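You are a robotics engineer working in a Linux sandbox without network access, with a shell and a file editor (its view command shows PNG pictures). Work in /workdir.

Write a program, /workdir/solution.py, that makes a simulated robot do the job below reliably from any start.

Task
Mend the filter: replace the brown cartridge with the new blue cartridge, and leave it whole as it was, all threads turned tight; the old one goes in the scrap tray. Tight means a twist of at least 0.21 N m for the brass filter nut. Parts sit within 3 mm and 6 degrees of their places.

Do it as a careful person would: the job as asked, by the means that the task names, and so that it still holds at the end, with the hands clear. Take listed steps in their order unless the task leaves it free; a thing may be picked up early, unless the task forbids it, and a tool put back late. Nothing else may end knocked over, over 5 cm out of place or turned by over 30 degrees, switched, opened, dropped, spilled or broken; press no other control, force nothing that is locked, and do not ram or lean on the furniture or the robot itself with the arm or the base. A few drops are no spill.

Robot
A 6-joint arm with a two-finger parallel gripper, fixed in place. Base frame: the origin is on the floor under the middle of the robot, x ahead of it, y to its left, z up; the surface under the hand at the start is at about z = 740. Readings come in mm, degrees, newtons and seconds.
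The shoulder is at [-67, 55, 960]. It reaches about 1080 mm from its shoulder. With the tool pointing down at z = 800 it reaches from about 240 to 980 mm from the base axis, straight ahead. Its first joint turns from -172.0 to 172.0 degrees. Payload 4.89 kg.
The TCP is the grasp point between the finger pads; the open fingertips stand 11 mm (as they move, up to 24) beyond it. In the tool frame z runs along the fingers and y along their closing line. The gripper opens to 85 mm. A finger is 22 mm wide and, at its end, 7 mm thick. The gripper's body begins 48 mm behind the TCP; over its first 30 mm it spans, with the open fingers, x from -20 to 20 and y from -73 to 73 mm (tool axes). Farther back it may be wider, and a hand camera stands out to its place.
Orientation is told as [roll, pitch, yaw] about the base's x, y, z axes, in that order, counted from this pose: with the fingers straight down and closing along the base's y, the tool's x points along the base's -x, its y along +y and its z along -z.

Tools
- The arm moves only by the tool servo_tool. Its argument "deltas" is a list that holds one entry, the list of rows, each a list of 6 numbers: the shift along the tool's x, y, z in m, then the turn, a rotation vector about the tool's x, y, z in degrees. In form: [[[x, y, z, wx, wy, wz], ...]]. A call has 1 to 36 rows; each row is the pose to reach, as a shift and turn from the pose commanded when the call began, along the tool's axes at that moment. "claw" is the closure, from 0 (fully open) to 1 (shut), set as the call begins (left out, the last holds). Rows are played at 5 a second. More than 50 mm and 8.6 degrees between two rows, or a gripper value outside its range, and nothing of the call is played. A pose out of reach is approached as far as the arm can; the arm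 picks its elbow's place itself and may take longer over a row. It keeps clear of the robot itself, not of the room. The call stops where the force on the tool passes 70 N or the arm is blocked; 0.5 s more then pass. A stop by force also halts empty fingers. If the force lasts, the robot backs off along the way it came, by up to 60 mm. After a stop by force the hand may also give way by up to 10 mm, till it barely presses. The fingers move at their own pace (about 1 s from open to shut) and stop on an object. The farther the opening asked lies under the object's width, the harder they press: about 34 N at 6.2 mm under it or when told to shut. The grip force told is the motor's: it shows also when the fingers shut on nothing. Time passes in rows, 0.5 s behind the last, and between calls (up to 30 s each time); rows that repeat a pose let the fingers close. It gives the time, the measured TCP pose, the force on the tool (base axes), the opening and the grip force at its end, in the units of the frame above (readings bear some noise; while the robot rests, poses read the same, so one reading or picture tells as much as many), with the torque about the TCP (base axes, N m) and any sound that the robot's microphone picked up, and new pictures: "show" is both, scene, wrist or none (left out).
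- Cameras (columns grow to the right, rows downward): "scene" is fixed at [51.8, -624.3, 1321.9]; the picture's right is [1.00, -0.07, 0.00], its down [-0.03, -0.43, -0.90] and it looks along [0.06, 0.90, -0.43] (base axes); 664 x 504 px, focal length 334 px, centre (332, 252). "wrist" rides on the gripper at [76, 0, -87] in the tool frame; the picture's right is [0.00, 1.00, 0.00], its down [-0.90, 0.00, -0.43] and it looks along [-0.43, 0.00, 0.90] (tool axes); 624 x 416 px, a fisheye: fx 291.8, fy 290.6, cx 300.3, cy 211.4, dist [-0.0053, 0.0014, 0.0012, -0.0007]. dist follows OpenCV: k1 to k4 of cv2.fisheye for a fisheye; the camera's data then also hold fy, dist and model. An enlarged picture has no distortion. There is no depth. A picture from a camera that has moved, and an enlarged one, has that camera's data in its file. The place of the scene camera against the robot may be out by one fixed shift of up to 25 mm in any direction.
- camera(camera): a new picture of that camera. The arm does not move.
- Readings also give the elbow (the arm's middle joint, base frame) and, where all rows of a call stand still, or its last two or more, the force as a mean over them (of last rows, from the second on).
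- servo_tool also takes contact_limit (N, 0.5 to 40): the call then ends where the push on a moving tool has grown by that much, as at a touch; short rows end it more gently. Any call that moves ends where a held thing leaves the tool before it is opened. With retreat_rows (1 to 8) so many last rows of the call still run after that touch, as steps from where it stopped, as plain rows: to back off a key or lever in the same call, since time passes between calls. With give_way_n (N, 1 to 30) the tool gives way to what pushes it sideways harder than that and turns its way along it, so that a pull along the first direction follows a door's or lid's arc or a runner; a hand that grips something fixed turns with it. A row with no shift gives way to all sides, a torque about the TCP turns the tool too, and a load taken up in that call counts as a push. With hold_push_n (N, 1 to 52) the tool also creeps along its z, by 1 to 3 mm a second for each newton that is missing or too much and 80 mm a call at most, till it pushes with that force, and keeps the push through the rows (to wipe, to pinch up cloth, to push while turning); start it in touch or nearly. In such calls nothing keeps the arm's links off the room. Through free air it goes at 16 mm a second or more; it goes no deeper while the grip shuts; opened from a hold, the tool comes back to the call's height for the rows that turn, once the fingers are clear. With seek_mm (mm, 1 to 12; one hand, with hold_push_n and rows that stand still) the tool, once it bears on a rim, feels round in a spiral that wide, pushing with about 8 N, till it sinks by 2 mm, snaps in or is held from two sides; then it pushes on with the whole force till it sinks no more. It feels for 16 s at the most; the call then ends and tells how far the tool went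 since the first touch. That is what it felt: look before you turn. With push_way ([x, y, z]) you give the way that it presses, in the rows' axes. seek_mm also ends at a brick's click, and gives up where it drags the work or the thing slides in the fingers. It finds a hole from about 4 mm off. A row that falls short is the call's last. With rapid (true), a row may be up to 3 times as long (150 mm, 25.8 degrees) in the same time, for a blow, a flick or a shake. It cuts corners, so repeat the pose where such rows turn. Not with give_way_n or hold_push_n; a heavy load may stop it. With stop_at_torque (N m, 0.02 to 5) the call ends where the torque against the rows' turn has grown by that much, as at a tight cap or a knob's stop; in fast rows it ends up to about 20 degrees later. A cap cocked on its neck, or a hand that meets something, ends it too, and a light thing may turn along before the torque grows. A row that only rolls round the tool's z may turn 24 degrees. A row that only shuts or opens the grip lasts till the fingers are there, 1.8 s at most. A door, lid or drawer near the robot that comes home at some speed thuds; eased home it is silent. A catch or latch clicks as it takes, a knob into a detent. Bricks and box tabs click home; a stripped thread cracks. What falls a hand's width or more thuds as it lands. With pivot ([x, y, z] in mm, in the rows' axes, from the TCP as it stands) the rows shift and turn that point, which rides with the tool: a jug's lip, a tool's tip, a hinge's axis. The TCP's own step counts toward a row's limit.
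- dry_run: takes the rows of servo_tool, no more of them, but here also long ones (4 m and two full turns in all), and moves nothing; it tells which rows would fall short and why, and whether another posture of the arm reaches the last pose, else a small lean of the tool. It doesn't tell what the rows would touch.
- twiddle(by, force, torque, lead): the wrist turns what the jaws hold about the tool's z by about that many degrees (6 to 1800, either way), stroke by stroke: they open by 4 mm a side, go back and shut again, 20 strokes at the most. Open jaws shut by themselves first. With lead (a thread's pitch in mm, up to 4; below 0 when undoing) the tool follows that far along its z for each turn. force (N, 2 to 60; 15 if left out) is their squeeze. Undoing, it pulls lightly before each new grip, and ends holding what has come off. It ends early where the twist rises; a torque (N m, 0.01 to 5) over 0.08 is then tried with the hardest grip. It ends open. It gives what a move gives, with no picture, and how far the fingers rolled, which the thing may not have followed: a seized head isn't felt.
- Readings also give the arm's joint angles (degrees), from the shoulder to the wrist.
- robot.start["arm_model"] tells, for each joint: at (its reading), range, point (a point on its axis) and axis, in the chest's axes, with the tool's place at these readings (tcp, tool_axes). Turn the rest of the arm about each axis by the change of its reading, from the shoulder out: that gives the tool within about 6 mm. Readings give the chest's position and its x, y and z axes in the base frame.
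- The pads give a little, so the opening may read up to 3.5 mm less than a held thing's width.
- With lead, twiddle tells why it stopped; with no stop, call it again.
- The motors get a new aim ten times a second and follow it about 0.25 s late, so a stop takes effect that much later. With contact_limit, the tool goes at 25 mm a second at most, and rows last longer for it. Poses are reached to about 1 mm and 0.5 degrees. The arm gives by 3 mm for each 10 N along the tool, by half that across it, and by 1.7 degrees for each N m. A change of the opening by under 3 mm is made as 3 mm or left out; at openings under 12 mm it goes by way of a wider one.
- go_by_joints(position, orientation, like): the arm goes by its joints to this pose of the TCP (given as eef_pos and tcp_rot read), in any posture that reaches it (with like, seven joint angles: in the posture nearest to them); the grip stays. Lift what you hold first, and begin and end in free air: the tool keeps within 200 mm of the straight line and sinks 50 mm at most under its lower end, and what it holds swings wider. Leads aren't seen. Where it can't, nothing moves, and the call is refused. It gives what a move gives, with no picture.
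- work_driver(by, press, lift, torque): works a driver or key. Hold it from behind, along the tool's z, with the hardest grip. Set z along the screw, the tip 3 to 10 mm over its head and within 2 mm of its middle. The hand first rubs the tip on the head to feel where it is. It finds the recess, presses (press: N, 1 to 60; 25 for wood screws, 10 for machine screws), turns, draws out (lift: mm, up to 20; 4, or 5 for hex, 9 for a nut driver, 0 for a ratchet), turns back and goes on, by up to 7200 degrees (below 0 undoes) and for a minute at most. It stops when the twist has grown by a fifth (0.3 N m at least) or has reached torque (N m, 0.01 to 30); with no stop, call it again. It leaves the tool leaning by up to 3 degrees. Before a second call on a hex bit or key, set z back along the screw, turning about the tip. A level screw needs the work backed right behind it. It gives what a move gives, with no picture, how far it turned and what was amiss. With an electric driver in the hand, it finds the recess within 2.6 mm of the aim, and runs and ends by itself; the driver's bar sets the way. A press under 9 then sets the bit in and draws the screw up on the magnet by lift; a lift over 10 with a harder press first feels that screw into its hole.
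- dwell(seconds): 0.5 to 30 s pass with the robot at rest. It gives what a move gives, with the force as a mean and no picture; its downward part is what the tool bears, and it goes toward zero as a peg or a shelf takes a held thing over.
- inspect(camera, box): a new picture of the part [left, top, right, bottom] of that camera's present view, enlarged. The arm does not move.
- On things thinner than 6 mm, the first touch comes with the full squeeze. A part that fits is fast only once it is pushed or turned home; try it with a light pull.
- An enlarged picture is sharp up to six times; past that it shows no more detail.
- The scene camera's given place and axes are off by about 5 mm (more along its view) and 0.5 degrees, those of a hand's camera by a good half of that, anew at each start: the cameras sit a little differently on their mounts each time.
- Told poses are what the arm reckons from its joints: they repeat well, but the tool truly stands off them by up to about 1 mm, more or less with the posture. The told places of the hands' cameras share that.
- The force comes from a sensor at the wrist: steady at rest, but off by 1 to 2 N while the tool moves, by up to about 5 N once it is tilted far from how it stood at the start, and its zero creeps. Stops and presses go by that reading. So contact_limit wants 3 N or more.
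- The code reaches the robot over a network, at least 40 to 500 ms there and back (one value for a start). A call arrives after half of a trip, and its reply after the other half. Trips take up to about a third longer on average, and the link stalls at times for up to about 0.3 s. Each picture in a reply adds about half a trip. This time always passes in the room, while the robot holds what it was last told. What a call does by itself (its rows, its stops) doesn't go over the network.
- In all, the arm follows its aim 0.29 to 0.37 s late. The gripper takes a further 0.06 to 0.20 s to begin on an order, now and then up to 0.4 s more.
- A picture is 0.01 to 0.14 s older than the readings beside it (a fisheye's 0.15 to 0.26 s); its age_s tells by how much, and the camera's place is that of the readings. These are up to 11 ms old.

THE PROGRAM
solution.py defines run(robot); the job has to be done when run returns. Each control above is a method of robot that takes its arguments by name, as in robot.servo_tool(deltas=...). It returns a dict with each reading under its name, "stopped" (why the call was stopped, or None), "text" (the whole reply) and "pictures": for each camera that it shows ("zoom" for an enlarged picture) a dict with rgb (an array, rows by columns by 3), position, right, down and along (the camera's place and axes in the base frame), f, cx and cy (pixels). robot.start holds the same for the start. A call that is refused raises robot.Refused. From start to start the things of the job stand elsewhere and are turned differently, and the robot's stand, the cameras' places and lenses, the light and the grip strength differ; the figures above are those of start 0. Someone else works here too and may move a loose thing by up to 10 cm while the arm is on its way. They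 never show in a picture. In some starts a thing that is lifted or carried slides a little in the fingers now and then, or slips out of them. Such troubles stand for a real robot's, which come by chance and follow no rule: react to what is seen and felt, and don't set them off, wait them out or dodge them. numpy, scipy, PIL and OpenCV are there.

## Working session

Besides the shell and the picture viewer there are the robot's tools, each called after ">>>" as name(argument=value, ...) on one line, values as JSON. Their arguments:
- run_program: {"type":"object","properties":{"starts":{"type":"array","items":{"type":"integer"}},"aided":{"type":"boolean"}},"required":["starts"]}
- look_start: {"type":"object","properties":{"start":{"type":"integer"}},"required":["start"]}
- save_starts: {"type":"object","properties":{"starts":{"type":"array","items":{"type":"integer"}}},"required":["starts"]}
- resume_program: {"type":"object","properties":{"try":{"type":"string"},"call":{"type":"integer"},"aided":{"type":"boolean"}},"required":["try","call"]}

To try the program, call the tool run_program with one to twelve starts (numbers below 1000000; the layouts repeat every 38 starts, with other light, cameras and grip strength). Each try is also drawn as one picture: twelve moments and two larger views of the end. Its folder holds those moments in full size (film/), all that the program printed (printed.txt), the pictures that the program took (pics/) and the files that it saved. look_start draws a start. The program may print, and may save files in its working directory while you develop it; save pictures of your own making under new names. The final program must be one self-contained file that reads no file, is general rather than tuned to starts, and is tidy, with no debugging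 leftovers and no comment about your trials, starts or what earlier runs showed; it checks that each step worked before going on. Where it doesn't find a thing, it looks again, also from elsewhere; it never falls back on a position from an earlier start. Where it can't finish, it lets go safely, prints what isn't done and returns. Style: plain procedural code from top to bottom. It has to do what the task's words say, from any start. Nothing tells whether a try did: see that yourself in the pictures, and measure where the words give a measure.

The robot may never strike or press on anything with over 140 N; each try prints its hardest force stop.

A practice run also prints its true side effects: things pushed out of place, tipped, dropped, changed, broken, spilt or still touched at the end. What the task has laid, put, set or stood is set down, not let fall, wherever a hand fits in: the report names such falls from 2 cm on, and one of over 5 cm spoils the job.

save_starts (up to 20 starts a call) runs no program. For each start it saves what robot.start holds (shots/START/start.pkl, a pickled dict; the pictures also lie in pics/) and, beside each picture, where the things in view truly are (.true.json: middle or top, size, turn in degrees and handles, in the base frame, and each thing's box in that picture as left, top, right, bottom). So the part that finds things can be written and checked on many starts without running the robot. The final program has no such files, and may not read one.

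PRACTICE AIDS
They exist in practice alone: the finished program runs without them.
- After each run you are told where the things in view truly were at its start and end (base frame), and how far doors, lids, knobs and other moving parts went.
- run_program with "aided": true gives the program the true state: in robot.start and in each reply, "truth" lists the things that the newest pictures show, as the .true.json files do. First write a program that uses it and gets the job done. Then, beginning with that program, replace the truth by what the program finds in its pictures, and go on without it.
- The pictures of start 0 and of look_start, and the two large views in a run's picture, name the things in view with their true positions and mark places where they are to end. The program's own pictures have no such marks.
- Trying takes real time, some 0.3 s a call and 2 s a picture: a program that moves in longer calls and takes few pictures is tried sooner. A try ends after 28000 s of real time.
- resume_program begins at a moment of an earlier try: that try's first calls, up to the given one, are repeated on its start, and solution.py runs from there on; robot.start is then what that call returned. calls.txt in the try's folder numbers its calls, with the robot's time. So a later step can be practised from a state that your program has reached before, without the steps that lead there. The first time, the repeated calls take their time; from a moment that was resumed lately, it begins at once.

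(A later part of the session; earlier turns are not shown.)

```bash
cd /workdir && L=$(find runs/014_start23 -name log.txt); echo $L; awk '/INJECTED/{f=1} f' $L | sed -e 's/fit_part<//' -e 's/; the commanded pose is now the measured one//' | cut -c1-260 | head -24; L=$(find runs/014_start17 -name log.txt); awk '/Done: take off the strainer/{f=1} f' $L | grep -m2 FIT | cut -c1-200
```

```text
runs/014_start23/log.txt
Trying again: INJECTED drop of strainer disc.
#121 266.0 set_opening<back_off<bring p[808.9, 506.4, 886.5] r[84.6, -9.7, -132.6] F[12.3, -1.66, -6.58] Tz-1.82 g65.3/0.1 out of reach, approached as far as the arm can: row 1 (row 1: joint 3, 5 at its end (1 is at the shoulder); short by 0.0 mm and 3.0 degre
#122 267.6 back_off<bring<run p[806.1, 510.8, 889.8] r[84.8, -4.2, -132.4] F[-0.2, -1.7, 1.7] Tz0.21 g66.4/0.0 out of reach, approached as far as the arm can: row 1 (row 1: joint 3, 5 at its end (1 is at the shoulder); short by 9.0 mm and 0.0 degrees) the fore
#123 268.7 travel<lookout<search p[806.0, 510.9, 889.8] r[84.8, -4.2, -132.4] F[-0.1, -1.8, 1.7] Tz0.21 g66.4/0.0 out of reach, approached as far as the arm can: row 1 (row 1: joint 3, 5 at its end (1 is at the shoulder); short by 17.0 mm and 0.0 degrees) hard
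#124 269.9 travel<lookout<search p[805.9, 510.9, 889.8] r[84.8, -4.2, -132.4] F[-0.2, -1.7, 2.0] Tz0.21 g66.4/0.0 out of reach, approached as far as the arm can: row 1 (row 1: the arm would meet the robot's body; short by 15.0 mm and 8.0 degrees) hardest press
#125 pic look<lookout<search
   SPOT blue/(20,) [501.  499.  740.5] 0.00
   SPOT brass/(8, 12) [206.32 608.47 740.5 ] 0.00
   SPOT grey/(10, 17, 24) [280.15 445.5  740.5 ] 0.00
   LYING []
#126 271.6 travel<lookout<search p[805.9, 510.9, 889.8] r[84.8, -4.2, -132.4] F[-0.2, -1.7, 1.9] Tz0.21 g66.4/0.1 out of reach, approached as far as the arm can: row 1 (row 1: joint 3, 5 at its end (1 is at the shoulder); short by 17.0 mm and 0.0 degrees) the 
#127 272.7 travel<lookout<search p[805.9, 510.9, 889.8] r[84.8, -4.2, -132.4] F[-0.3, -1.7, 1.8] Tz0.22 g66.4/0.2 out of reach, approached as far as the arm can: row 1 (row 1: the arm would meet the robot's body; short by 18.0 mm and 8.0 degrees) the forearm l
#128 pic look<lookout<search
   SPOT blue/(20,) [501.  499.  740.5] 0.00
   SPOT brass/(8, 12) [206.32 608.47 740.5 ] 0.00
   SPOT grey/(10, 17, 24) [280.15 445.5  740.5 ] 0.00
   LYING []
#129 274.4 travel<lookout<search p[805.9, 511.0, 889.8] r[84.8, -4.2, -132.4] F[-0.1, -1.6, 1.9] Tz0.18 g66.4/0.0 out of reach, approached as far as the arm can: row 1 (row 1: joint 3, 5 at its end (1 is at the shoulder); short by 17.0 mm and 0.0 degrees) the 
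#130 275.6 travel<lookout<search p[805.9, 511.0, 889.8] r[84.8, -4.2, -132.4] F[-0.1, -1.8, 1.7] Tz0.22 g66.4/0.0 out of reach, approached as far as the arm can: row 1 (row 1: the arm would meet the robot's body; short by 0.0 mm and 8.0 degrees) the forearm le
#131 276.7 travel<lookout<search p[805.9, 511.0, 889.8] r[84.8, -4.2, -132.4] F[-0.1, -1.9, 1.7] Tz0.22 g66.4/0.0 out of reach, approached as far as the arm can: row 1 (row 1: joint 3, 5 at its end (1 is at the shoulder); short by 17.0 mm and 8.0 degrees) the 
#132 pic look<lookout<search
   SPOT blue/(20,) [501.  499.  740.5] 0.00
   SPOT brass/(8, 12) [206.32 608.47 740.5 ] 0.00
   SPOT grey/(10, 17, 24) [280.15 445.5  740.5 ] 0.00
   FIT fit_part<see_standing<hover_over<locate top [785.13  50.21 858.07] d [ 0.3  -0.19 -0.13] swing 0.00 found 0.91 cpu 0.0 true brown car [785.0, 50.0, 822.0] tilt 0 yaw -90.0
   FIT fit_part<see_standing<hover_over<locate top [785.12  50.29 858.1 ] d [ 0.29 -0.11 -0.1 ] swing 0.00 found 0.91 cpu 0.3 true brown car [785.0, 50.0, 822.0] tilt 0 yaw -90.0
```

View /workdir/runs/014_start23/film.png

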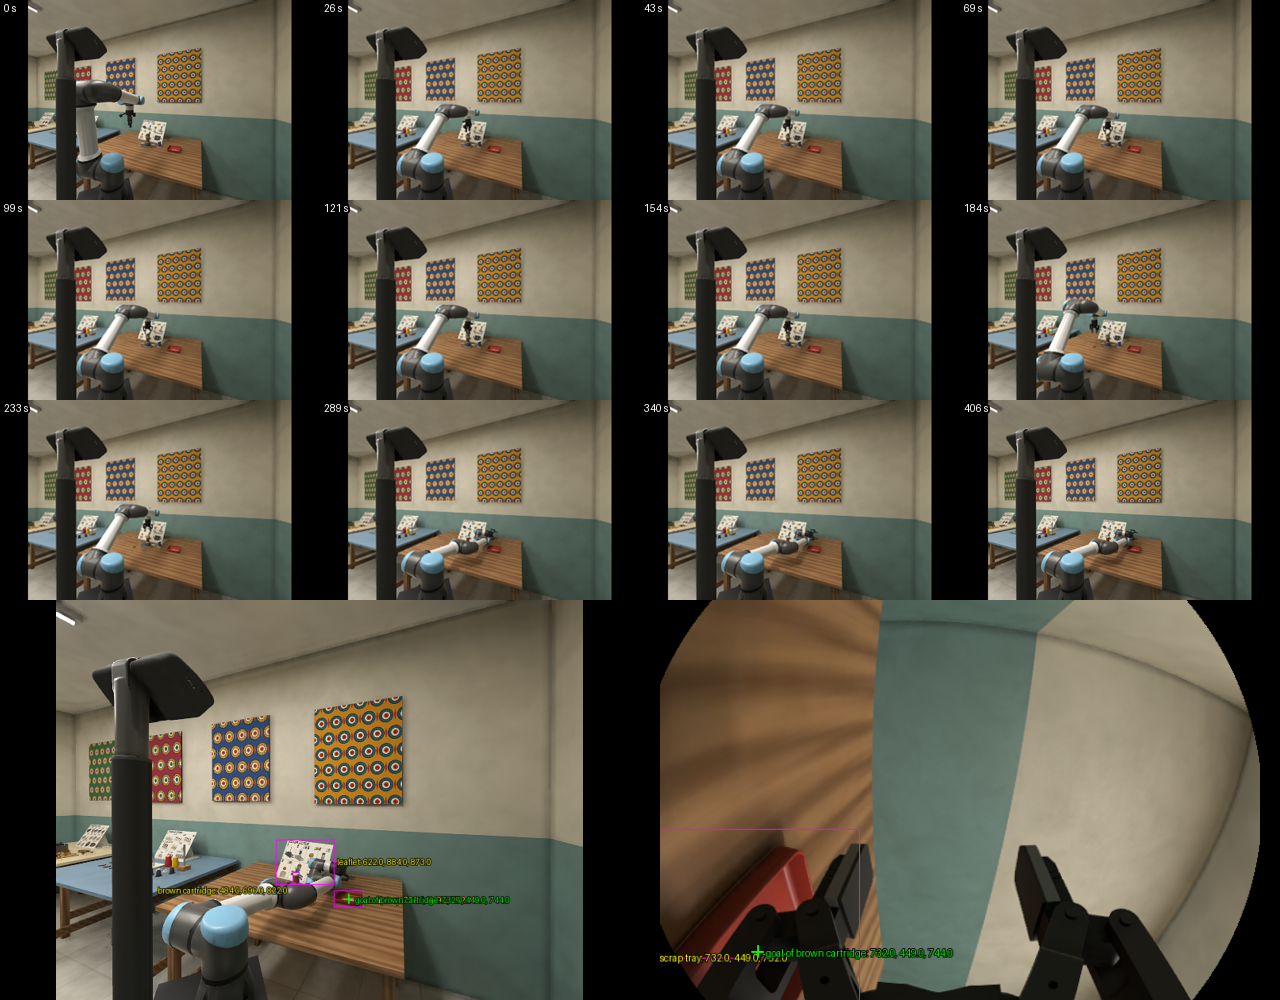

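```bash
cd /workdir && L=runs/014_start23/log.txt; grep -B9 INJECTED $L | sed -e 's/fit_part<//' -e 's/; the commanded pose is now the measured one//' | cut -c1-520; echo; awk '/INJECTED/{f=1} f' runs/014_start18/log.txt | sed -e 's/fit_part<//' -e 's/; the commanded pose is now the measured one//' | grep -v "SPOT\|pic \|travel" | cut -c1-175 | head -50
```

```text
#113 245.6 feel_to<lift<lift p[483.6, 697.0, 943.0] r[-0.1, 0.2, 49.2] F[0.3, 0.8, -0.4] Tz-0.02 g43.6/40.5
#114 pic close_up<see_held<lift
   FIT see_held<lift<lift top [483.28 697.35 933.25] d [-0.19  0.52 -0.45] swing 0.19 found 0.97 cpu 0.0 true strainer  [484.0, 696.0, 925.0] tilt 0 yaw -45.0
#115 249.7 travel<lift<bring p[550.5, 484.0, 944.1] r[0.0, 0.1, 49.3] F[0.0, 0.8, -0.8] Tz-0.01 g43.6/40.6
#116 252.9 lift<bring<run p[550.6, 484.2, 939.9] r[0.0, 0.2, -26.2] F[0.2, -0.1, 0.4] Tz-0.02 g43.6/40.3
#117 255.6 lift<bring<run p[550.0, 483.7, 897.9] r[0.1, -67.1, -26.6] F[0.4, -1.2, 1.3] Tz0.13 g43.6/41.0 out of reach, approached as far as the arm can: row 9 (row 9: the arm would meet the robot's body; short by 3.0 mm and 4.0 degrees)
#118 258.0 set_opening<release<lift p[631.4, 476.2, 871.4] r[7.9, -65.9, -42.0] F[11.85, 4.73, -4.56] Tz0.84 g58.8/0.1 the forearm leant on something, up to 85 N heard: thud hardest press of base, trunk or arm so far: 58 N stops so far: 1, the hardest at 294 N stopped in row 2: the force on the tool passed its limit at 294 N (the readings are from after the stop)
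#119 260.6 lift<bring<run p[833.2, 462.1, 827.5] r[78.9, -46.8, -132.8] F[40.1, -4.6, -7.3] Tz-1.33 g52.8/0.1 out of reach, approached as far as the arm can: row 1 (row 1: the arm would meet the robot's body; short by 13.0 mm and 0.0 degrees) the forearm leant on something, up to 252 N heard: thud hardest press of base, trunk or arm so far: 233 N stops so far: 2, the hardest at 340 N stopped in row 1: the force on the tool passed its limit at 340 N (the readings are from after the stop)
#120 263.5 lift<bring<run p[819.6, 506.6, 867.1] r[83.2, -22.2, -132.4] F[13.8, -0.9, -10.0] Tz-0.38 g48.8/0.1 out of reach, approached as far as the arm can: row 1 (row 1: joint 3, 5 at its end (1 is at the shoulder); short by 1.0 mm and 4.0 degrees) the forearm leant on something, up to 232 N hardest press of base, trunk or arm so far: 291 N stops so far: 3, the hardest at 340 N stopped in row 1: the arm was blocked (forearm on something outside)
Trying again: INJECTED drop of strainer disc.

Trying again: INJECTED drop of nut.
#98 204.9 set_opening<back_off<bring p[346.4, 574.8, 969.3] r[0.2, -15.1, 37.7] F[0.07, -0.47, -0.34] Tz0.02 g52.0/0.1
#99 206.1 back_off<bring<run p[346.4, 574.8, 969.3] r[0.2, -15.1, 37.7] F[0.03, -0.5, -0.37] Tz0.04 g52.0/0.0
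   LYING [([392.0, 601.0, 754.0], 0.99), ([388.0, 585.0, 754.0], 0.0), ([388.0, 585.0, 754.0], 0.0)]
   GUESS nut [396.18 607.33 739.4 ] standing
#104 216.5 hover_over<check_guess<check_guess p[395.8, 609.0, 810.9] r[0.0, -0.1, 49.9] F[-0.2, 0.0, -0.3] Tz0.01 g52.0/0.0
   FIT see_standing<hover_over<check_guess top [390.91 606.24 758.62] d [-5.26 -1.09  4.62] swing 0.00 found 0.52 cpu 0.1 true brass fil [394.0, 605.0, 755.0] tilt 90 yaw 134.
   GUESSED None true [394.0, 605.0, 755.0] 90 134.0
   GUESS nut [392.18 601.33 754.4 ] lying
   FALLEN mid [392.67 604.5  754.89] axis [0.73 0.68 0.02] found 0.82
   GUESSED (array([392.75, 604.6 , 754.4 ]), array([0.73, 0.68, 0.  ])) true [394.0, 605.0, 755.0] 90 134.0
The nut has fallen over.
#110 225.5 take_fallen<locate<grasp p[392.3, 605.0, 835.2] r[0.0, 0.3, 43.5] F[-0.3, 0.1, -0.5] Tz0.01 g52.0/0.0
#111 226.8 set_opening<take_fallen<locate p[392.4, 605.1, 835.3] r[0.0, 0.2, 43.5] F[-0.29, -0.11, 0.03] Tz0.01 g52.0/0.1
#112 228.2 settle<take_fallen<locate p[392.3, 604.9, 810.2] r[0.0, -0.1, 43.0] F[-0.1, -0.3, -0.4] Tz0.0 g52.0/0.1
#113 233.1 take_fallen<locate<grasp p[392.9, 604.9, 764.5] r[0.0, -0.1, 43.0] F[-0.3, -0.2, -0.4] Tz-0.01 g52.0/0.1
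#114 235.0 set_opening<close_on<take_fallen p[392.9, 604.9, 764.7] r[0.0, -0.2, 43.0] F[-0.22, -0.13, -0.13] Tz-0.01 g31.6/39.0
#115 237.3 put_fallen<locate<grasp p[392.7, 604.5, 805.6] r[0.0, -0.1, 43.0] F[-0.5, 0.0, -1.3] Tz0.0 g31.6/38.7
#117 239.8 put_fallen<locate<grasp p[385.6, 569.9, 807.3] r[0.2, -0.3, 88.4] F[-0.6, -0.3, -1.1] Tz0.0 g31.6/39.0
#118 242.3 put_fallen<locate<grasp p[385.2, 570.7, 776.0] r[0.2, -0.2, 88.9] F[-0.3, -0.5, -0.4] Tz0.0 g31.6/38.5
#119 245.2 feel_to<put_fallen<locate p[385.3, 570.8, 764.7] r[0.2, -0.2, 88.9] F[-0.7, -0.3, 0.4] Tz0.01 g31.6/38.6 stopped in row 11: touch
#120 247.0 set_opening<release<put_fallen p[385.3, 570.8, 764.7] r[0.2, -0.3, 88.9] F[-0.33, -0.2, 0.15] Tz0.01 g52.4/0.1
#121 249.1 put_fallen<locate<grasp p[385.3, 570.6, 799.5] r[0.2, -0.2, 88.9] F[-0.1, 0.2, -0.6] Tz0.0 g52.4/0.1
   LYING [([387.0, 568.0, 754.0], 0.84), ([511.0, 584.0, 754.0], 0.06), ([371.0, 560.0, 754.0], 0.0)]
   GUESS nut [387.  568.  754.4] lying
   FALLEN mid [385.81 570.45 753.35] axis [0.02 1.   0.01] found 0.75
   GUESSED (array([385.64, 570.24, 754.4 ]), array([0.02, 1.  , 0.  ])) true [386.0, 570.0, 755.0] 90 179.0
The nut has fallen over.
#129 262.5 take_fallen<locate<grasp p[385.6, 583.2, 832.6] r[0.1, 59.7, 89.0] F[-1.0, -0.5, 2.7] Tz0.15 g52.4/0.1
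#130 263.8 set_opening<take_fallen<locate p[385.6, 583.2, 832.7] r[0.1, 59.7, 88.9] F[-0.84, -0.36, 2.57] Tz0.13 g52.4/0.0
#131 265.2 settle<take_fallen<locate p[386.3, 583.4, 807.1] r[0.0, 60.2, 89.4] F[-0.4, 0.3, 2.8] Tz0.08 g52.4/0.0
#132 266.5 settle<take_fallen<locate p[385.7, 582.8, 808.1] r[0.0, 60.2, 88.8] F[-0.5, 0.1, 2.5] Tz0.09 g52.4/0.1
#133 267.8 settle<take_fallen<locate p[386.1, 583.6, 807.2] r[-0.7, 59.8, 88.7] F[-1.0, -0.4, 2.2] Tz0.14 g52.4/0.1
#134 269.1 settle<take_fallen<locate p[386.2, 583.6, 807.1] r[0.0, 60.2, 88.8] F[-1.5, -0.3, 2.7] Tz0.22 g52.4/0.0
#135 273.8 take_fallen<locate<grasp p[385.7, 583.0, 762.4] r[0.7, 59.9, 89.5] F[-1.0, -0.2, 2.6] Tz0.15 g52.4/0.1
#136 275.9 set_opening<close_on<take_fallen p[385.6, 583.1, 762.5] r[0.7, 59.9, 90.0] F[-0.64, 0.07, 2.74] Tz0.14 g31.6/38.7
#137 278.2 put_fallen<locate<grasp p[385.7, 583.0, 804.3] r[0.7, 59.9, 90.0] F[-0.6, -0.3, 2.0] Tz0.09 g31.6/39.1
#139 282.1 put_fallen<locate<grasp p[379.1, 563.9, 801.4] r[-0.1, -30.4, 48.2] F[0.0, -1.4, -0.8] Tz0.07 g31.6/38.6
#140 284.4 put_fallen<locate<grasp p[379.3, 564.0, 771.7] r[-0.2, -30.2, 48.7] F[0.4, -1.1, -1.4] Tz0.09 g31.6/38.8
#141 286.3 feel_to<put_fallen<locate p[379.3, 563.9, 766.2] r[-0.1, -30.2, 48.7] F[-0.3, -1.2, -0.1] Tz0.06 g31.6/38.5 stopped in row 6: touch
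#142 288.1 set_opening<release<put_fallen p[379.3, 564.0, 766.3] r[-0.1, -29.7, 48.7] F[-0.2, -0.96, -0.23] Tz0.06 g52.4/0.1
#143 290.2 put_fallen<locate<grasp p[380.0, 563.5, 800.5] r[-0.1, -29.7, 48.7] F[0.3, -1.2, -0.6] Tz0.07 g52.4/0.1
   LYING [([383.0, 564.0, 754.0], 1.0), ([511.0, 584.0, 754.0], 0.06), ([375.0, 548.0, 754.0], 0.0)]
   GUESS nut [384.  569.  739.4] standing
#149 302.7 hover_over<check_guess<check_guess p[383.6, 568.7, 810.5] r[-0.1, -0.1, 48.6] F[0.2, -0.1, 0.1] Tz0.01 g52.4/0.0
   FIT see_standing<hover_over<check_guess top [384.8  569.98 753.22] d [ 0.8   0.98 -0.78] swing 0.00 found 1.00 cpu 0.0 true brass fil [385.0, 569.0, 747.0] tilt 0 yaw 101.0
   UNDER 0.008
   GUESSED (array([384.8 , 569.98, 745.92]), array([0., 0., 1.])) true [385.0, 569.0, 747.0] 0 101.0
#152 304.8 settle<grasp<bring p[384.1, 569.6, 797.6] r[0.4, 0.4, 48.6] F[0.4, -0.6, 0.4] Tz0.02 g52.4/0.2
#153 306.1 settle<grasp<bring p[384.6, 570.2, 796.9] r[-0.1, -0.1, 48.6] F[-0.2, -0.2, 0.4] Tz0.01 g52.4/0.0
```

```bash
cd /workdir && grep -h "out of reach" runs/012*/printed.txt runs/013*/log.txt runs/014_start{16,17,18,19,20,22,24}/log.txt | cut -c1-290 | head; echo; grep -h "dry" runs/014_start{16,18,19}/log.txt | cut -c1-150 | head -8; grep -h "UNDER" runs/014*/log.txt | tr -d '\n'; echo; awk '/INJECTED/{f=1} f' runs/014_start19/log.txt | sed -e 's/fit_part<//' -e 's/; the commanded pose is now the measured one//' | grep  "GUESSED\|put_fallen\|FALLEN\|close_on" | cut -c1-165 | head -24
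```

```text
#263 510.4 thread_on<screw_on<bring p[660.9, 660.2, 949.3] r[0.0, 0.1, 38.8] F[0.3, -0.1, -0.1] Tz-0.01 g52.3/0.1 out of reach, approached as far as the arm can: row 5 (row 5: joint 3 at its end (1 is at the shoulder); short by 10.0 mm and 0.0 degrees)
#268 513.7 settle<grasp<tighten p[660.4, 661.7, 952.1] r[0.2, -0.4, 38.8] F[0.0, -0.3, 0.4] Tz0.02 g52.3/0.0 out of reach, approached as far as the arm can: row 1 (row 1: joint 3 at its end (1 is at the shoulder); short by 6.0 mm and 1.0 degrees)
#106 197.9 travel<lookout<run p[271.9, 378.6, 1083.3] r[-0.3, -14.8, 42.7] F[0.1, -0.2, -0.4] Tz0.01 g85.1/0.1 out of reach, approached as far as the arm can: row 9 (row 9: the arm would meet the robot's body; short by 26.0 mm and 0.0 degrees)
#108 199.0 travel<lookout<run p[272.0, 378.8, 1083.3] r[-0.3, -14.8, 42.7] F[0.1, -0.2, -0.5] Tz0.01 g85.1/0.0 out of reach, approached as far as the arm can: row 1 (row 1: the arm would meet the robot's body; short by 24.0 mm and 0.0 degrees)
#222 401.9 travel<hover_over<check_guess p[69.4, 975.7, 983.4] r[-0.3, -25.3, 126.4] F[1.1, 0.5, -0.9] Tz0.02 g65.7/0.0 out of reach, approached as far as the arm can: row 6 (row 6: joint 3 at its end (1 is at the shoulder); short by 19.0 mm and 0.0 degrees)
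#324 584.3 travel<lookout<search p[41.2, 936.8, 938.5] r[3.2, -9.9, 105.6] F[0.8, 0.2, -0.1] Tz0.0 g65.7/0.0 out of reach, approached as far as the arm can: row 6 (row 6: joint 3 at its end (1 is at the shoulder); short by 1.0 mm and 4.0 degrees)
#182 356.2 travel<put_fallen<locate p[338.2, 597.3, 881.3] r[0.1, 59.9, 68.1] F[-1.3, 0.7, 1.3] Tz0.2 g31.6/38.4 out of reach, approached as far as the arm can: row 5 (row 5: joint 3 at its end (1 is at the shoulder); short by 20.0 mm and 0.0 degrees)

#209 dry would fall short: row 1, 2 (row 1: joint 3 at its end (1 is at the shoulder); short by 22.0 mm and 12.0 degrees; no clea
#210 dry would fall short: row 1, 2 (row 1: joint 3 at its end (1 is at the shoulder); short by 30.0 mm and 20.0 degrees; no clea
#211 dry would fall short: row 1, 2 (row 1: joint 3 at its end (1 is at the shoulder); short by 24.0 mm and 16.0 degrees; no clea
#212 dry would fall short: row 1, 2 (row 1: joint 3 at its end (1 is at the shoulder); short by 11.0 mm and 6.0 degrees; no clear
#213 dry would fall short: row 1, 2 (row 1: joint 3 at its end (1 is at the shoulder); short by 14.0 mm and 6.0 degrees; no clear
#214 dry would fall short: row 1, 2 (row 1: joint 3 at its end (1 is at the shoulder); short by 36.0 mm and 29.0 degrees; no clea
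#215 dry would fall short: row 1, 2 (row 1: joint 3 at its end (1 is at the shoulder); short by 34.0 mm and 29.0 degrees; no clea
#216 dry would fall short: row 2 (row 2: joint 3 at its end (1 is at the shoulder); short by 100.0 mm and 0.0 degrees; no clear p
   UNDER 0.006   UNDER 0.008   UNDER 0.377   UNDER 0.009   UNDER 0.013
   GUESSED None true [425.0, 468.0, 769.0] 90 -39.0
   FALLEN mid [423.7  467.78 768.61] axis [-0.63 -0.77  0.01] found 0.91
   GUESSED (array([423.8 , 467.87, 768.1 ]), array([-0.63, -0.77,  0.  ])) true [425.0, 468.0, 769.0] 90 -39.0
#119 250.3 set_opening<close_on<take_fallen p[423.8, 467.5, 771.7] r[-0.3, -0.2, 50.8] F[0.48, -0.45, 1.19] Tz-0.01 g57.6/37.7
#120 253.8 put_fallen<locate<grasp p[424.4, 467.6, 856.4] r[-0.3, -0.2, 50.8] F[0.6, 0.0, -0.4] Tz-0.02 g57.6/37.9
#122 258.2 put_fallen<locate<grasp p[445.0, 440.9, 856.9] r[-0.1, -0.1, -64.5] F[0.7, -0.2, -0.5] Tz0.0 g57.6/38.2
#123 262.3 put_fallen<locate<grasp p[444.3, 439.9, 783.7] r[-0.1, -0.1, -64.4] F[0.4, -0.4, -0.1] Tz0.0 g57.6/37.9
#124 265.2 feel_to<put_fallen<locate p[444.8, 440.0, 772.0] r[-0.1, -0.2, -64.4] F[0.5, 0.1, 0.9] Tz0.0 g57.6/37.4 stopped in row 11: touch
#125 267.2 set_opening<release<put_fallen p[444.8, 439.9, 772.0] r[-0.1, -0.1, -64.4] F[0.4, -0.11, 0.65] Tz0.01 g85.2/0.0
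#126 271.5 put_fallen<locate<grasp p[444.7, 439.7, 896.6] r[-0.1, -0.1, -64.4] F[0.6, -0.5, 0.1] Tz-0.02 g85.2/0.1
   FALLEN mid [446.43 439.32 768.41] axis [-0.43  0.9  -0.02] found 0.95
   GUESSED (array([446.5 , 439.36, 768.1 ]), array([-0.43,  0.9 ,  0.  ])) true [447.0, 440.0, 769.0] 90 -154.0
#141 301.2 set_opening<close_on<take_fallen p[431.6, 470.7, 773.2] r[0.2, 60.0, 115.8] F[0.3, 1.0, 1.48] Tz-0.1 g57.6/37.6
#142 304.6 put_fallen<locate<grasp p[431.3, 470.1, 857.9] r[0.2, 60.0, 115.8] F[0.2, 0.6, -0.2] Tz-0.07 g57.6/38.1
#144 309.1 put_fallen<locate<grasp p[451.3, 446.9, 911.2] r[0.0, -30.0, 35.6] F[0.4, -1.2, -0.3] Tz0.07 g57.6/37.3
#145 313.2 put_fallen<locate<grasp p[451.4, 446.9, 838.3] r[0.0, -29.9, 35.7] F[0.5, -1.2, 0.3] Tz0.08 g57.6/37.9
#146 316.1 feel_to<put_fallen<locate p[451.1, 447.5, 826.6] r[0.0, -30.0, 35.7] F[1.0, -1.2, 1.3] Tz0.07 g57.6/37.9 stopped in row 10: touch
#147 318.0 set_opening<release<put_fallen p[451.1, 447.5, 826.6] r[0.0, -30.0, 35.7] F[0.73, -1.24, 1.08] Tz0.08 g85.2/0.1
#148 322.3 put_fallen<locate<grasp p[450.8, 446.9, 951.7] r[0.0, -30.0, 35.7] F[0.1, -1.2, 0.6] Tz0.04 g85.2/0.0
   GUESSED (array([454.36, 450.06, 791.12]), array([0., 0., 1.])) true [455.0, 450.0, 792.0] 0 157.0
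#158 337.6 set_opening<close_on<grasp p[454.1, 450.1, 834.8] r[0.0, -15.0, 35.6] F[0.6, -1.3, 1.5] Tz0.03 g57.6/37.4
   FALLEN mid [430.79 412.36 767.85] axis [ 0.36 -0.93 -0.  ] found 0.99
   GUESSED (array([430.74, 412.31, 768.1 ]), array([ 0.36, -0.93,  0.  ])) true [432.0, 413.0, 769.0] 90 -159.0
#183 386.2 set_opening<close_on<take_fallen p[443.0, 379.7, 772.3] r[0.2, 60.1, -68.5] F[-0.5, -0.51, -0.54] Tz-0.07 g58.0/37.8
```

```bash
cd /workdir && sed -n 1,420p dev/core.py
```

```text
"""Replace the cartridge of a water filter.

The filter is a stack on a fixed rod: cartridge, strainer disc, bowl, nut. The stack is taken
off and parked on the table, the old cartridge goes into the scrap tray, and the stack is built
up again on the new one. Lengths are in mm, angles in degrees, places in the base frame; a
part's place is the middle of its top face.
"""
from collections import namedtuple
from functools import partial
from types import SimpleNamespace

import cv2
import numpy as np
from scipy.optimize import least_squares
from scipy.spatial.transform import Rotation

UP = np.array([0.0, 0.0, 1.0])
FINGERS_DOWN = np.diag([-1.0, 1.0, -1.0])
TABLE_Z = 740.0          # about; felt exactly before the work begins
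FULL_OPENING = 85.0
TIP_LENGTH = 23.1        # fingertips beyond the TCP, 40 mm open
TRAVEL_HEIGHT = 200.0    # TCP over the table: the empty hand clears everything
HOVER = 45.0             # TCP over its grasp while a part is looked at
ROD_HEIGHT = 158.0
LOOSE_NUT_HEIGHT = 163.0  # top of the nut where it rests on the start of the thread
PITCH = 1.25
STROKE = 320.0
TIGHT = 0.21             # N m, as asked
TORQUE_AIM = 0.31        # N m, leaves room for the sensor's noise
TIPPING_LEAN = -60       # a fallen part is taken at this lean and put down at 90 more

# An edge is an arc round a part's axis: radius, depth under the top, middle and half span of
# the arc (0 faces the camera), rounding of the corner.
# A look is a patch of one colour: colour, radii, heights over the table, middle, half span.
NUT_EDGES = [(4.3, 0, 0, 174, 0), (15.15, 0.2, 180, 75, 0), (15.85, 9.1, 0, 60, 0)]
CAP_EDGES = [(27.45, 1.6, 180, 95, 1.5), (28.05, 4.3, 0, 65, 1)]
DISC_EDGES = [(4.6, 0, 0, 174, 0), (21, 1, 180, 95, 1), (22.05, 0.45, 0, 70, 0), (21.05, 15.3, 0, 70, 1)]
CARTRIDGE_EDGES = [(4.6, 0, 0, 174, 0), (19.95, 1.25, 180, 95, 1), (21, 9, 0, 60, 0),
                   (19.9, 66.75, 0, 60, 0), (20.1, 74, 0, 60, 1)]
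FILTER_LOOKS = [("brass", (7, 11), (155,), 0, 150), ("brown", (20,), (62, 75, 88), 0, 25),
                ("grey", (34,), (8, 18, 28), 0, 60), ("grey", (39,), (4,), 0, 90),
                ("wood", (125, 150), (0,), 0, 100)]
TRAY_LOOKS = [("red", (25, 40, 52), (4,), 0, 170), ("wood", (115, 130), (0,), 0, 170)]

# seat: height of the top when mounted; bore: depth under the top at which the rod enters;
# grasp: TCP over the top; leans: forward tilts of the hand that may be used to gain reach;
# body: cylinders as (radius, from depth, to depth); flank: the looks of a fallen part.
Part = namedtuple("Part", "width height seat bore grasp opening leans edges looks body flank")
NUT, BOWL, DISC, OLD, NEW = "nut", "bowl", "strainer disc", "brown cartridge", "blue cartridge"
CARTRIDGE_BODY = [(21, 0.5, 9), (20, 9, 66), (21, 66, 74.5)]
CARTRIDGE_CAPS = [("white", (21,), (4.5,), 0, 45), ("white", (21,), (70.5,), 0, 45)]
PARTS = {
    NUT: Part(30, 14.6, 155.6, 14.6, 11.3, 52, (0,), NUT_EDGES,
              [("brass", (8, 12), (14.6,), 0, 150), ("wood", (22, 27), (14.6,), 180, 90),
               ("wood", (26, 32), (0,), 0, 70)],
              [(16, 0.4, 9.6), (8, 9.6, 14.6)],
              [("brass", (15,), (7, 12), 0, 60)]),
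    BOWL: Part(58, 105, 141, 5, -9, 85, (15, 25), [(4.6, 0, 0, 174, 0)] + CAP_EDGES,
               [("grey", (10, 17, 24), (105,), 0, 150), ("wood", (36, 43), (105,), 180, 100),
                ("wood", (36, 43), (105,), 0, 80)],
               [(29, 0.5, 5), (28.6, 5, 105)],
               [("smoky", (28,), (6, 25, 45, 65), 0, 50), ("grey", (8, 20), (101,), 0, 150)]),
    DISC: Part(44, 16, 135, 16, 8.5, 66, (0,), DISC_EDGES,
               [("brass", (11, 15, 19.5), (16,), 0, 150), ("wood", (29, 34), (16,), 180, 90),
                ("wood", (32, 38), (0,), 0, 70)],
               [(22, 0.3, 15.7)],
               [("brass", (22,), (3, 8, 13), 0, 60)]),
    OLD: Part(42, 75, 119, 75, -1, 66, (15, 25), CARTRIDGE_EDGES,
              [("white", (9, 15), (75,), 0, 150), ("brown", (20,), (20, 35, 50), 0, 35),
               ("bare", (40, 50), (0,), 0, 70)],
              CARTRIDGE_BODY, [("brown", (20,), (18, 37, 57), 0, 45)] + CARTRIDGE_CAPS),
    NEW: Part(42, 75, 119, 75, -1, 66, (15, 25), CARTRIDGE_EDGES,
              [("blue", (20,), (20, 35, 50), 0, 35), ("white", (9, 15), (75,), 0, 150),
               ("bare", (40, 50), (0,), 0, 70)],
              CARTRIDGE_BODY, [("blue", (20,), (18, 37, 57), 0, 45)] + CARTRIDGE_CAPS),
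}


class Mishap(Exception):
    """A step went wrong in a way that may be mended by trying it again."""


class Stuck(Exception):
    """The job cannot be finished."""


# ---------------------------------------------------------------- geometry

def unit(v):
    return v / np.linalg.norm(v, axis=-1, keepdims=True)


def turn(degrees):
    return Rotation.from_rotvec(degrees, degrees=True).as_matrix()


def ramp(x, zero, one):
    return np.clip((x - zero) / (one - zero), 0, 1)


def apart(a, b):
    """Level distance."""
    return np.linalg.norm((a - b)[..., :2], axis=-1)


def at_height(place, z):
    return np.array([place[0], place[1], z])


def ahead(heading):
    return turn(heading * UP)[:, 0]


def wrapped(angle):
    return (angle + 180) % 360 - 180


def heading_of(direction):
    return np.degrees(np.arctan2(direction[1], direction[0]))


def hand_heading(axes):
    return heading_of(axes[:, 1]) - 90


def hand_axes(heading, lean):
    """Tool axes with the fingers leaning toward the heading and the camera behind them."""
    return turn(heading * UP) @ turn([0, -lean, 0]) @ FINGERS_DOWN


def arm_heading(job, place):
    """Direction of the arm's plane when the hand is over a place."""
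    out = max(apart(place, job.first_joint), 2 * job.arm_offset)
    return heading_of(place - job.first_joint) - np.degrees(np.arcsin(job.arm_offset / out))


def circle(middle, radius):
    return middle + radius * np.array([ahead(heading) for heading in range(0, 360, 10)])


def table_grid(job, middle, reach, step):
    x, y = np.meshgrid(*[np.arange(-reach, reach + 0.1, step)] * 2)
    return np.stack([middle[0] + x, middle[1] + y, np.full(x.shape, job.table)], -1)


# ---------------------------------------------------------------- pictures

def camera_pose(picture, mount):
    """Place and axes (as rows) of a camera that sits off its told pose by `mount`."""
    axes = Rotation.from_matrix([picture["right"], picture["down"], picture["along"]]).as_matrix()
    return np.array(picture["position"]) + mount[:3] @ axes, turn(mount[3:]).T @ axes


def colour_maps(rgb):
    """How much each pixel looks like each material, from 0 to 1."""
    log = np.log(cv2.GaussianBlur(rgb.astype(np.float32), (0, 0), 0.7) + 4)
    red, yellow, light = log[..., 0] - log[..., 1], log[..., 1] - log[..., 2], np.exp(log.max(2))
    warm = red + yellow
    lit = ramp(light, 30, 45)
    neutral = ramp(abs(warm - 0.05), 0.45, 0.3)
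    maps = {
        "wood": ramp(warm, 0.38, 0.5) * ramp(red, 0.1, 0.17) * ramp(red, 0.62, 0.5) * ramp(yellow, 0.9, 0.72) * lit,
        "brass": ramp(yellow, 0.7, 0.95) * ramp(red, 0.75, 0.6) * lit,
        "brown": ramp(warm, 0.45, 0.7) * ramp(red, 0.2, 0.35) * lit,
        "red": ramp(red, 0.55, 0.75) * ramp(yellow, 0.65, 0.5) * lit,
        "blue": ramp(warm, -0.2, -0.45) * ramp(yellow, -0.1, -0.25) * lit,
        "grey": neutral * ramp(light, 150, 115) * lit,
        "white": neutral * ramp(light, 90, 125),
    }
    paler = np.percentile(np.append(warm[maps["wood"] > 0.5], 0.7), 55) - warm
    maps["smoky"] = ramp(paler, 0.07, 0.15) * ramp(paler, 0.45, 0.35) * lit
    maps["bare"] = np.clip(maps["wood"] - maps["smoky"] + maps["red"], 0.35, 1)
    return maps


def make_view(picture, mount=np.zeros(6)):
    eye, axes = camera_pose(picture, mount)
    smooth = cv2.GaussianBlur(picture["rgb"].astype(np.float32), (0, 0), 1.0)
    return {**picture, **colour_maps(picture["rgb"]), "eye": eye, "axes": axes, "smooth": smooth}


def project(view, points):
    q = (points - view["eye"]) @ view["axes"].T
    if view.get("model") == "fisheye":
        off = np.maximum(np.hypot(q[..., 0], q[..., 1]), 1e-9)
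        angle = np.arctan2(off, q[..., 2])
        scale = angle * np.polyval([*view["dist"][::-1], 1.0], angle ** 2) / off
    else:
        scale = 1 / np.maximum(q[..., 2], 1e-3)
    return np.stack([view["cx"] + view["f"] * q[..., 0] * scale,
                     view["cy"] + view.get("fy", view["f"]) * q[..., 1] * scale], -1)


def sample(view, layer, points):
    """Values of one of the view's layers where the points appear; 0 outside the picture."""
    image = view[layer]
    pixels = np.clip(project(view, points) - 0.5, -10, 5000).astype(np.float32).reshape(-1, 2)
    padded = np.pad(pixels, ((0, -len(pixels) % 1000), (0, 0))).reshape(-1, 1000, 2)
    values = cv2.remap(image, padded, None, cv2.INTER_LINEAR).reshape(-1, *image.shape[2:])
    return values[:len(pixels)].reshape(points.shape[:-1] + image.shape[2:])


def facing(view, points, axis):
    """Two directions square to an axis: toward the camera, and sideways."""
    toward = view["eye"] - points
    toward = unit(toward - axis * (toward @ axis)[..., None] + 1e-6)
    return toward, np.cross(axis, toward)


def likeness(view, looks, feet, axis=UP):
    """How well a thing with its foot at each of these places would match the picture's colours."""
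    toward, side = facing(view, feet, axis)
    score = np.ones(len(feet))
    for colour, radii, heights, middle, half in looks:
        left = np.flatnonzero(score > 0.005)
        if len(left) == 0:
            break
        angles = np.radians(middle + half * np.linspace(-1, 1, 7))
        r, h, a = (g.reshape(1, -1, 1) for g in np.meshgrid(radii, heights, angles))
        points = feet[left, None] + r * (np.cos(a) * toward[left, None] + np.sin(a) * side[left, None]) + h * axis
        score[left] *= sample(view, colour, points).mean(1)
    return score


def peaks(spots, score, spacing):
    """The three best spots that lie apart, each with its score."""
    found = []
    for _ in range(3):
        best = np.argmax(score)
        found.append((spots[best], score[best]))
        score = np.where(apart(spots, spots[best]) < spacing, 0, score)
    return found


def standing_spots(job, view, looks, middle, reach):
    """The spots on the table where a standing thing would match best."""
    grid = table_grid(job, middle, reach, 3 if reach < 400 else 5)
    score = likeness(view, looks, grid.reshape(-1, 3)).reshape(grid.shape[:2])
    return peaks(grid.reshape(-1, 3), cv2.GaussianBlur(score, (0, 0), 0.8).ravel(), 45)


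def best_spot(job, view, looks, middle, reach):
    return standing_spots(job, view, looks, middle, reach)[0]


def rest_height(part, axis):
    """Height of a part's middle over its lowest point."""
    return abs(axis[2]) * part.height / 2 + np.hypot(axis[0], axis[1]) * part.width / 2


def flank_likeness(view, part, middles, axis):
    """How well a part lying along `axis` with its middle at each place would match."""
    sides = [("bare", (part.width / 2 + 8,), np.linspace(0, part.height, 4), side, 8) for side in (90, -90)]
    return likeness(view, part.flank + sides, middles - part.height / 2 * axis, axis)


def lying_spots(job, view, part, middle, reach):
    """The places where the middle of a lying part would match best."""
    grid = table_grid(job, middle, reach, 4).reshape(-1, 3) + part.width / 2 * UP
    colour = part.flank[0][0]
    grid = grid[sample(view, colour, grid + 4 * UP) + sample(view, colour, grid + 14 * UP) > 0.4]
    if len(grid) == 0:
        return []
    score = np.max([flank_likeness(view, part, grid, ahead(heading)) for heading in range(0, 360, 12)], axis=0)
    return peaks(grid, score, (part.width + part.height) / 2)


def outline(view, edges, top, axis):
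    """Points on a standing part's edges, with the directions across and along the edges."""
    toward, side = facing(view, top, axis)
    arcs = []
    for radius, depth, middle, half, rounding in edges:
        angle = np.radians(middle + half * np.linspace(-1, 1, 28))[:, None]
        out = np.cos(angle) * toward + np.sin(angle) * side
        point = top - depth * axis + radius * out
        along = np.cross(axis, out)
        across = unit(np.cross(along, point - view["eye"]))
        across *= np.sign(np.sum(across * out, 1))[:, None]
        arcs.append((point + rounding * across, across, along))
    return [np.vstack(column) for column in zip(*arcs)]


def body_outline(view, body, top, axis):
    """As outline, for a part in any attitude: the rims and flanks of its cylinders."""
    toward, side = facing(view, top, axis)
    angle = np.radians(np.arange(7.5, 360, 15))[:, None]
    rim = np.cos(angle) * toward + np.sin(angle) * side
    points, along = [], []
    for radius, upper, lower in body:
        for depth in (upper, lower):
            points.append(top - depth * axis + radius * rim)
            along.append(np.cross(axis, rim))
        graze = min(radius / ((view["eye"] - top) @ toward), 1)
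        depths = np.arange(upper + 1.5, lower, 2 + (lower - upper) / 25)[:, None]
        for sign in (1, -1):
            points.append(top - depths * axis + radius * (graze * toward + sign * np.sqrt(1 - graze ** 2) * side))
            along.append(axis + 0 * depths)
    points, along = np.vstack(points), np.vstack(along)
    rays = points[:, None] + unit(view["eye"] - points)[:, None] * np.array([1.5, 3, 6, 12, 24])[:, None] - top
    depth, off = -rays @ axis, np.linalg.norm(np.cross(rays, axis), axis=2)
    hidden = np.any([(off < radius - 0.3) & (depth > upper) & (depth < lower) for radius, upper, lower in body], (0, 2))
    points, along = points[~hidden], along[~hidden]
    return points, unit(np.cross(along, points - view["eye"])), along


def edge_offsets(view, points, across, along, reach):
    """For each point: how far across the strongest colour step lies, and whether it is clear."""
    steps = np.arange(-reach - 0.15, reach + 0.16, 0.05)
    lines = points[:, None] + steps[:, None] * across[:, None]
    colour = sum(sample(view, "smooth", lines + s * along[:, None]) for s in (-0.3, 0, 0.3)) / 3
    change = np.linalg.norm(colour[:, 6:] - colour[:, :-6], axis=2) / (colour.mean((1, 2))[:, None] + 20)
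    steps = steps[3:-3]
    best = np.argmax(change * np.exp(-(steps / reach) ** 2), 1)
    return steps[best], change[np.arange(len(best)), best] > 0.04


def best_overlay(view, trace, poses, shifts, slack):
    """Of these poses (top, axis), each shifted in all these ways, the one whose outline by
    `trace` runs along the strongest colour steps."""
    trials = []
    for top, axis in poses:
        points, across, _ = (a[::2] for a in trace(top, axis))
        outer, inner = (sample(view, "smooth", points + shifts[:, None] + s * across) for s in (slack, -slack))
        contrast = np.linalg.norm(outer - inner, axis=2) / ((outer + inner).mean(2) / 2 + 20)
        score = np.minimum(contrast * (np.minimum(outer, inner).max(2) > 0), 0.3).mean(1)
        trials.append((score.max(), top + shifts[np.argmax(score)], axis))
    return max(trials, key=lambda trial: trial[0])[1:]


def snap_to_edges(view, trace, top, axis, hinges, scale=1.0):
    """Refine a pose, whose axis may swing about the hinges, till its outline lies on the picture's
    edges. Gives top, axis and the share of the outline that was found."""
    for reach in scale * np.array([1.5, 1.2, 0.9, 0.7, 0.6, 0.6]):
        points, across, along = trace(top, axis)
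        offset, clear = edge_offsets(view, points, across, along, reach)
        swept = [np.radians(np.sum(np.cross(hinge, points - top) * across, 1)) for hinge in hinges]
        slopes = np.column_stack([across, *swept])
        weighted = slopes.T * clear / (1 + (3 * offset / reach) ** 2)
        step = np.linalg.solve(weighted @ slopes + 0.003 * scale ** 4 * np.eye(len(weighted)), weighted @ offset)
        top = top + step[:3]
        for hinge, angle in zip(hinges, step[3:]):
            axis = turn(angle * hinge) @ axis
    return top, axis, np.mean(clear & (abs(offset) < 0.3 * scale))


def fit_part(view, edges, top, axis, shifts, hinge=None, swing=0):
    """Fit the edges of a nearly upright part to a close-up. The top is sought among the shifts;
    with a hinge, the axis may also swing about that direction."""
    trace = partial(outline, view, edges)
    hinges = [] if hinge is None else [hinge]
    axes = [turn(angle * hinge) @ axis for angle in np.arange(-swing, swing + 0.1, 1.5)] if hinges else [axis]
    top, axis = best_overlay(view, trace, [(top, swung) for swung in axes], shifts, 0.7)
    return snap_to_edges(view, trace, top, axis, hinges)


def fit_fallen(view, part, middle):
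    """Fit a part that lies near `middle` in any direction."""
    trace = partial(body_outline, view, part.body)
    axes = [ahead(heading) for heading in np.arange(0, 360, min(300 / part.height, 8))]
    colour = np.array([flank_likeness(view, part, middle + 4 * level_shifts(1), axis).max() for axis in axes])
    poses = [(middle + part.height / 2 * axis, axis) for axis in np.array(axes)[colour >= 0.3 * colour.max()]]
    top, axis = best_overlay(view, trace, poses, 2 * level_shifts(6), 1.6)
    top, axis, _ = snap_to_edges(view, trace, top, axis, [UP], 2.5)
    return snap_to_edges(view, trace, top, axis, [UP, unit(np.cross(UP, axis))], 2.0)


def shift_grid(*ranges):
    """All sums of 1 mm steps along directions, each given as (direction, from, to)."""
    shifts = np.zeros((1, 3))
    for direction, low, high in ranges:
        shifts = (shifts[:, None] + np.arange(low, high + 0.1)[:, None] * np.array(direction)).reshape(-1, 3)
    return shifts


def level_shifts(reach, low=0, high=0):
    return shift_grid(([1, 0, 0], -reach, reach), ([0, 1, 0], -reach, reach), (UP, low, high))


def look(job):
    return make_view(job.robot.camera(camera="wrist")["pictures"]["wrist"], job.mount)


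def close_up(job, top, radius, height):
    """An enlarged wrist picture of an upright cylinder."""
    position, axes = pose(job)
    lens = {**job.lens, "eye": position + axes @ job.lens_place, "axes": job.lens_axes @ axes.T}
    rim = circle(top, radius)
    pixels = project(lens, np.vstack([rim, rim - height * UP]))
    size = np.array(lens["rgb"].shape[1::-1])
    half = min(np.ptp(pixels, axis=0).max() / 2, size.min() / 2 - 1)
    middle = np.clip((pixels.min(0) + pixels.max(0)) / 2, half, size - half)
    box = [int(v) for v in (*(middle - half), *(middle + half))]
    return make_view(job.robot.inspect(camera="wrist", box=box)["pictures"]["zoom"], job.mount)


def see_standing(job, name, top, reach, low=0, high=0):
    """Where an upright part near `top` stands, or None if it is not there."""
    part = PARTS[name]
    view = close_up(job, top + high * UP, part.width / 2 + reach + 6, part.edges[-1][1] + high - low + 4)
    seen, _, found = fit_part(view, part.edges, top, UP, level_shifts(reach, low, high))
    own_colours = [patch for patch in part.looks if patch[0] not in ("wood", "white")]
    colour = likeness(view, own_colours, (seen - part.height * UP)[None])[0]
    return seen if found > 0.55 and colour > 0.3 else None


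def see_lying(job, name, middle):
    """Middle and axis of a part that lies near `middle`, or None if it is not there."""
    part = PARTS[name]
    size = np.hypot(part.width, part.height) / 2
    view = close_up(job, middle + 0.6 * size * UP, size + 15, 1.2 * size)
    top, axis, found = fit_fallen(view, part, middle)
    seen = top - part.height / 2 * axis
    if found < 0.58 or flank_likeness(view, part, seen[None], axis)[0] < 0.15:
        return None
    too_high = seen[2] - job.table - part.width / 2
    if abs(axis[2]) < 0.1 and too_high < 5:
        ray = view["eye"] - seen
        return seen - ray * too_high / ray[2], ahead(heading_of(axis))
    return seen, axis
```

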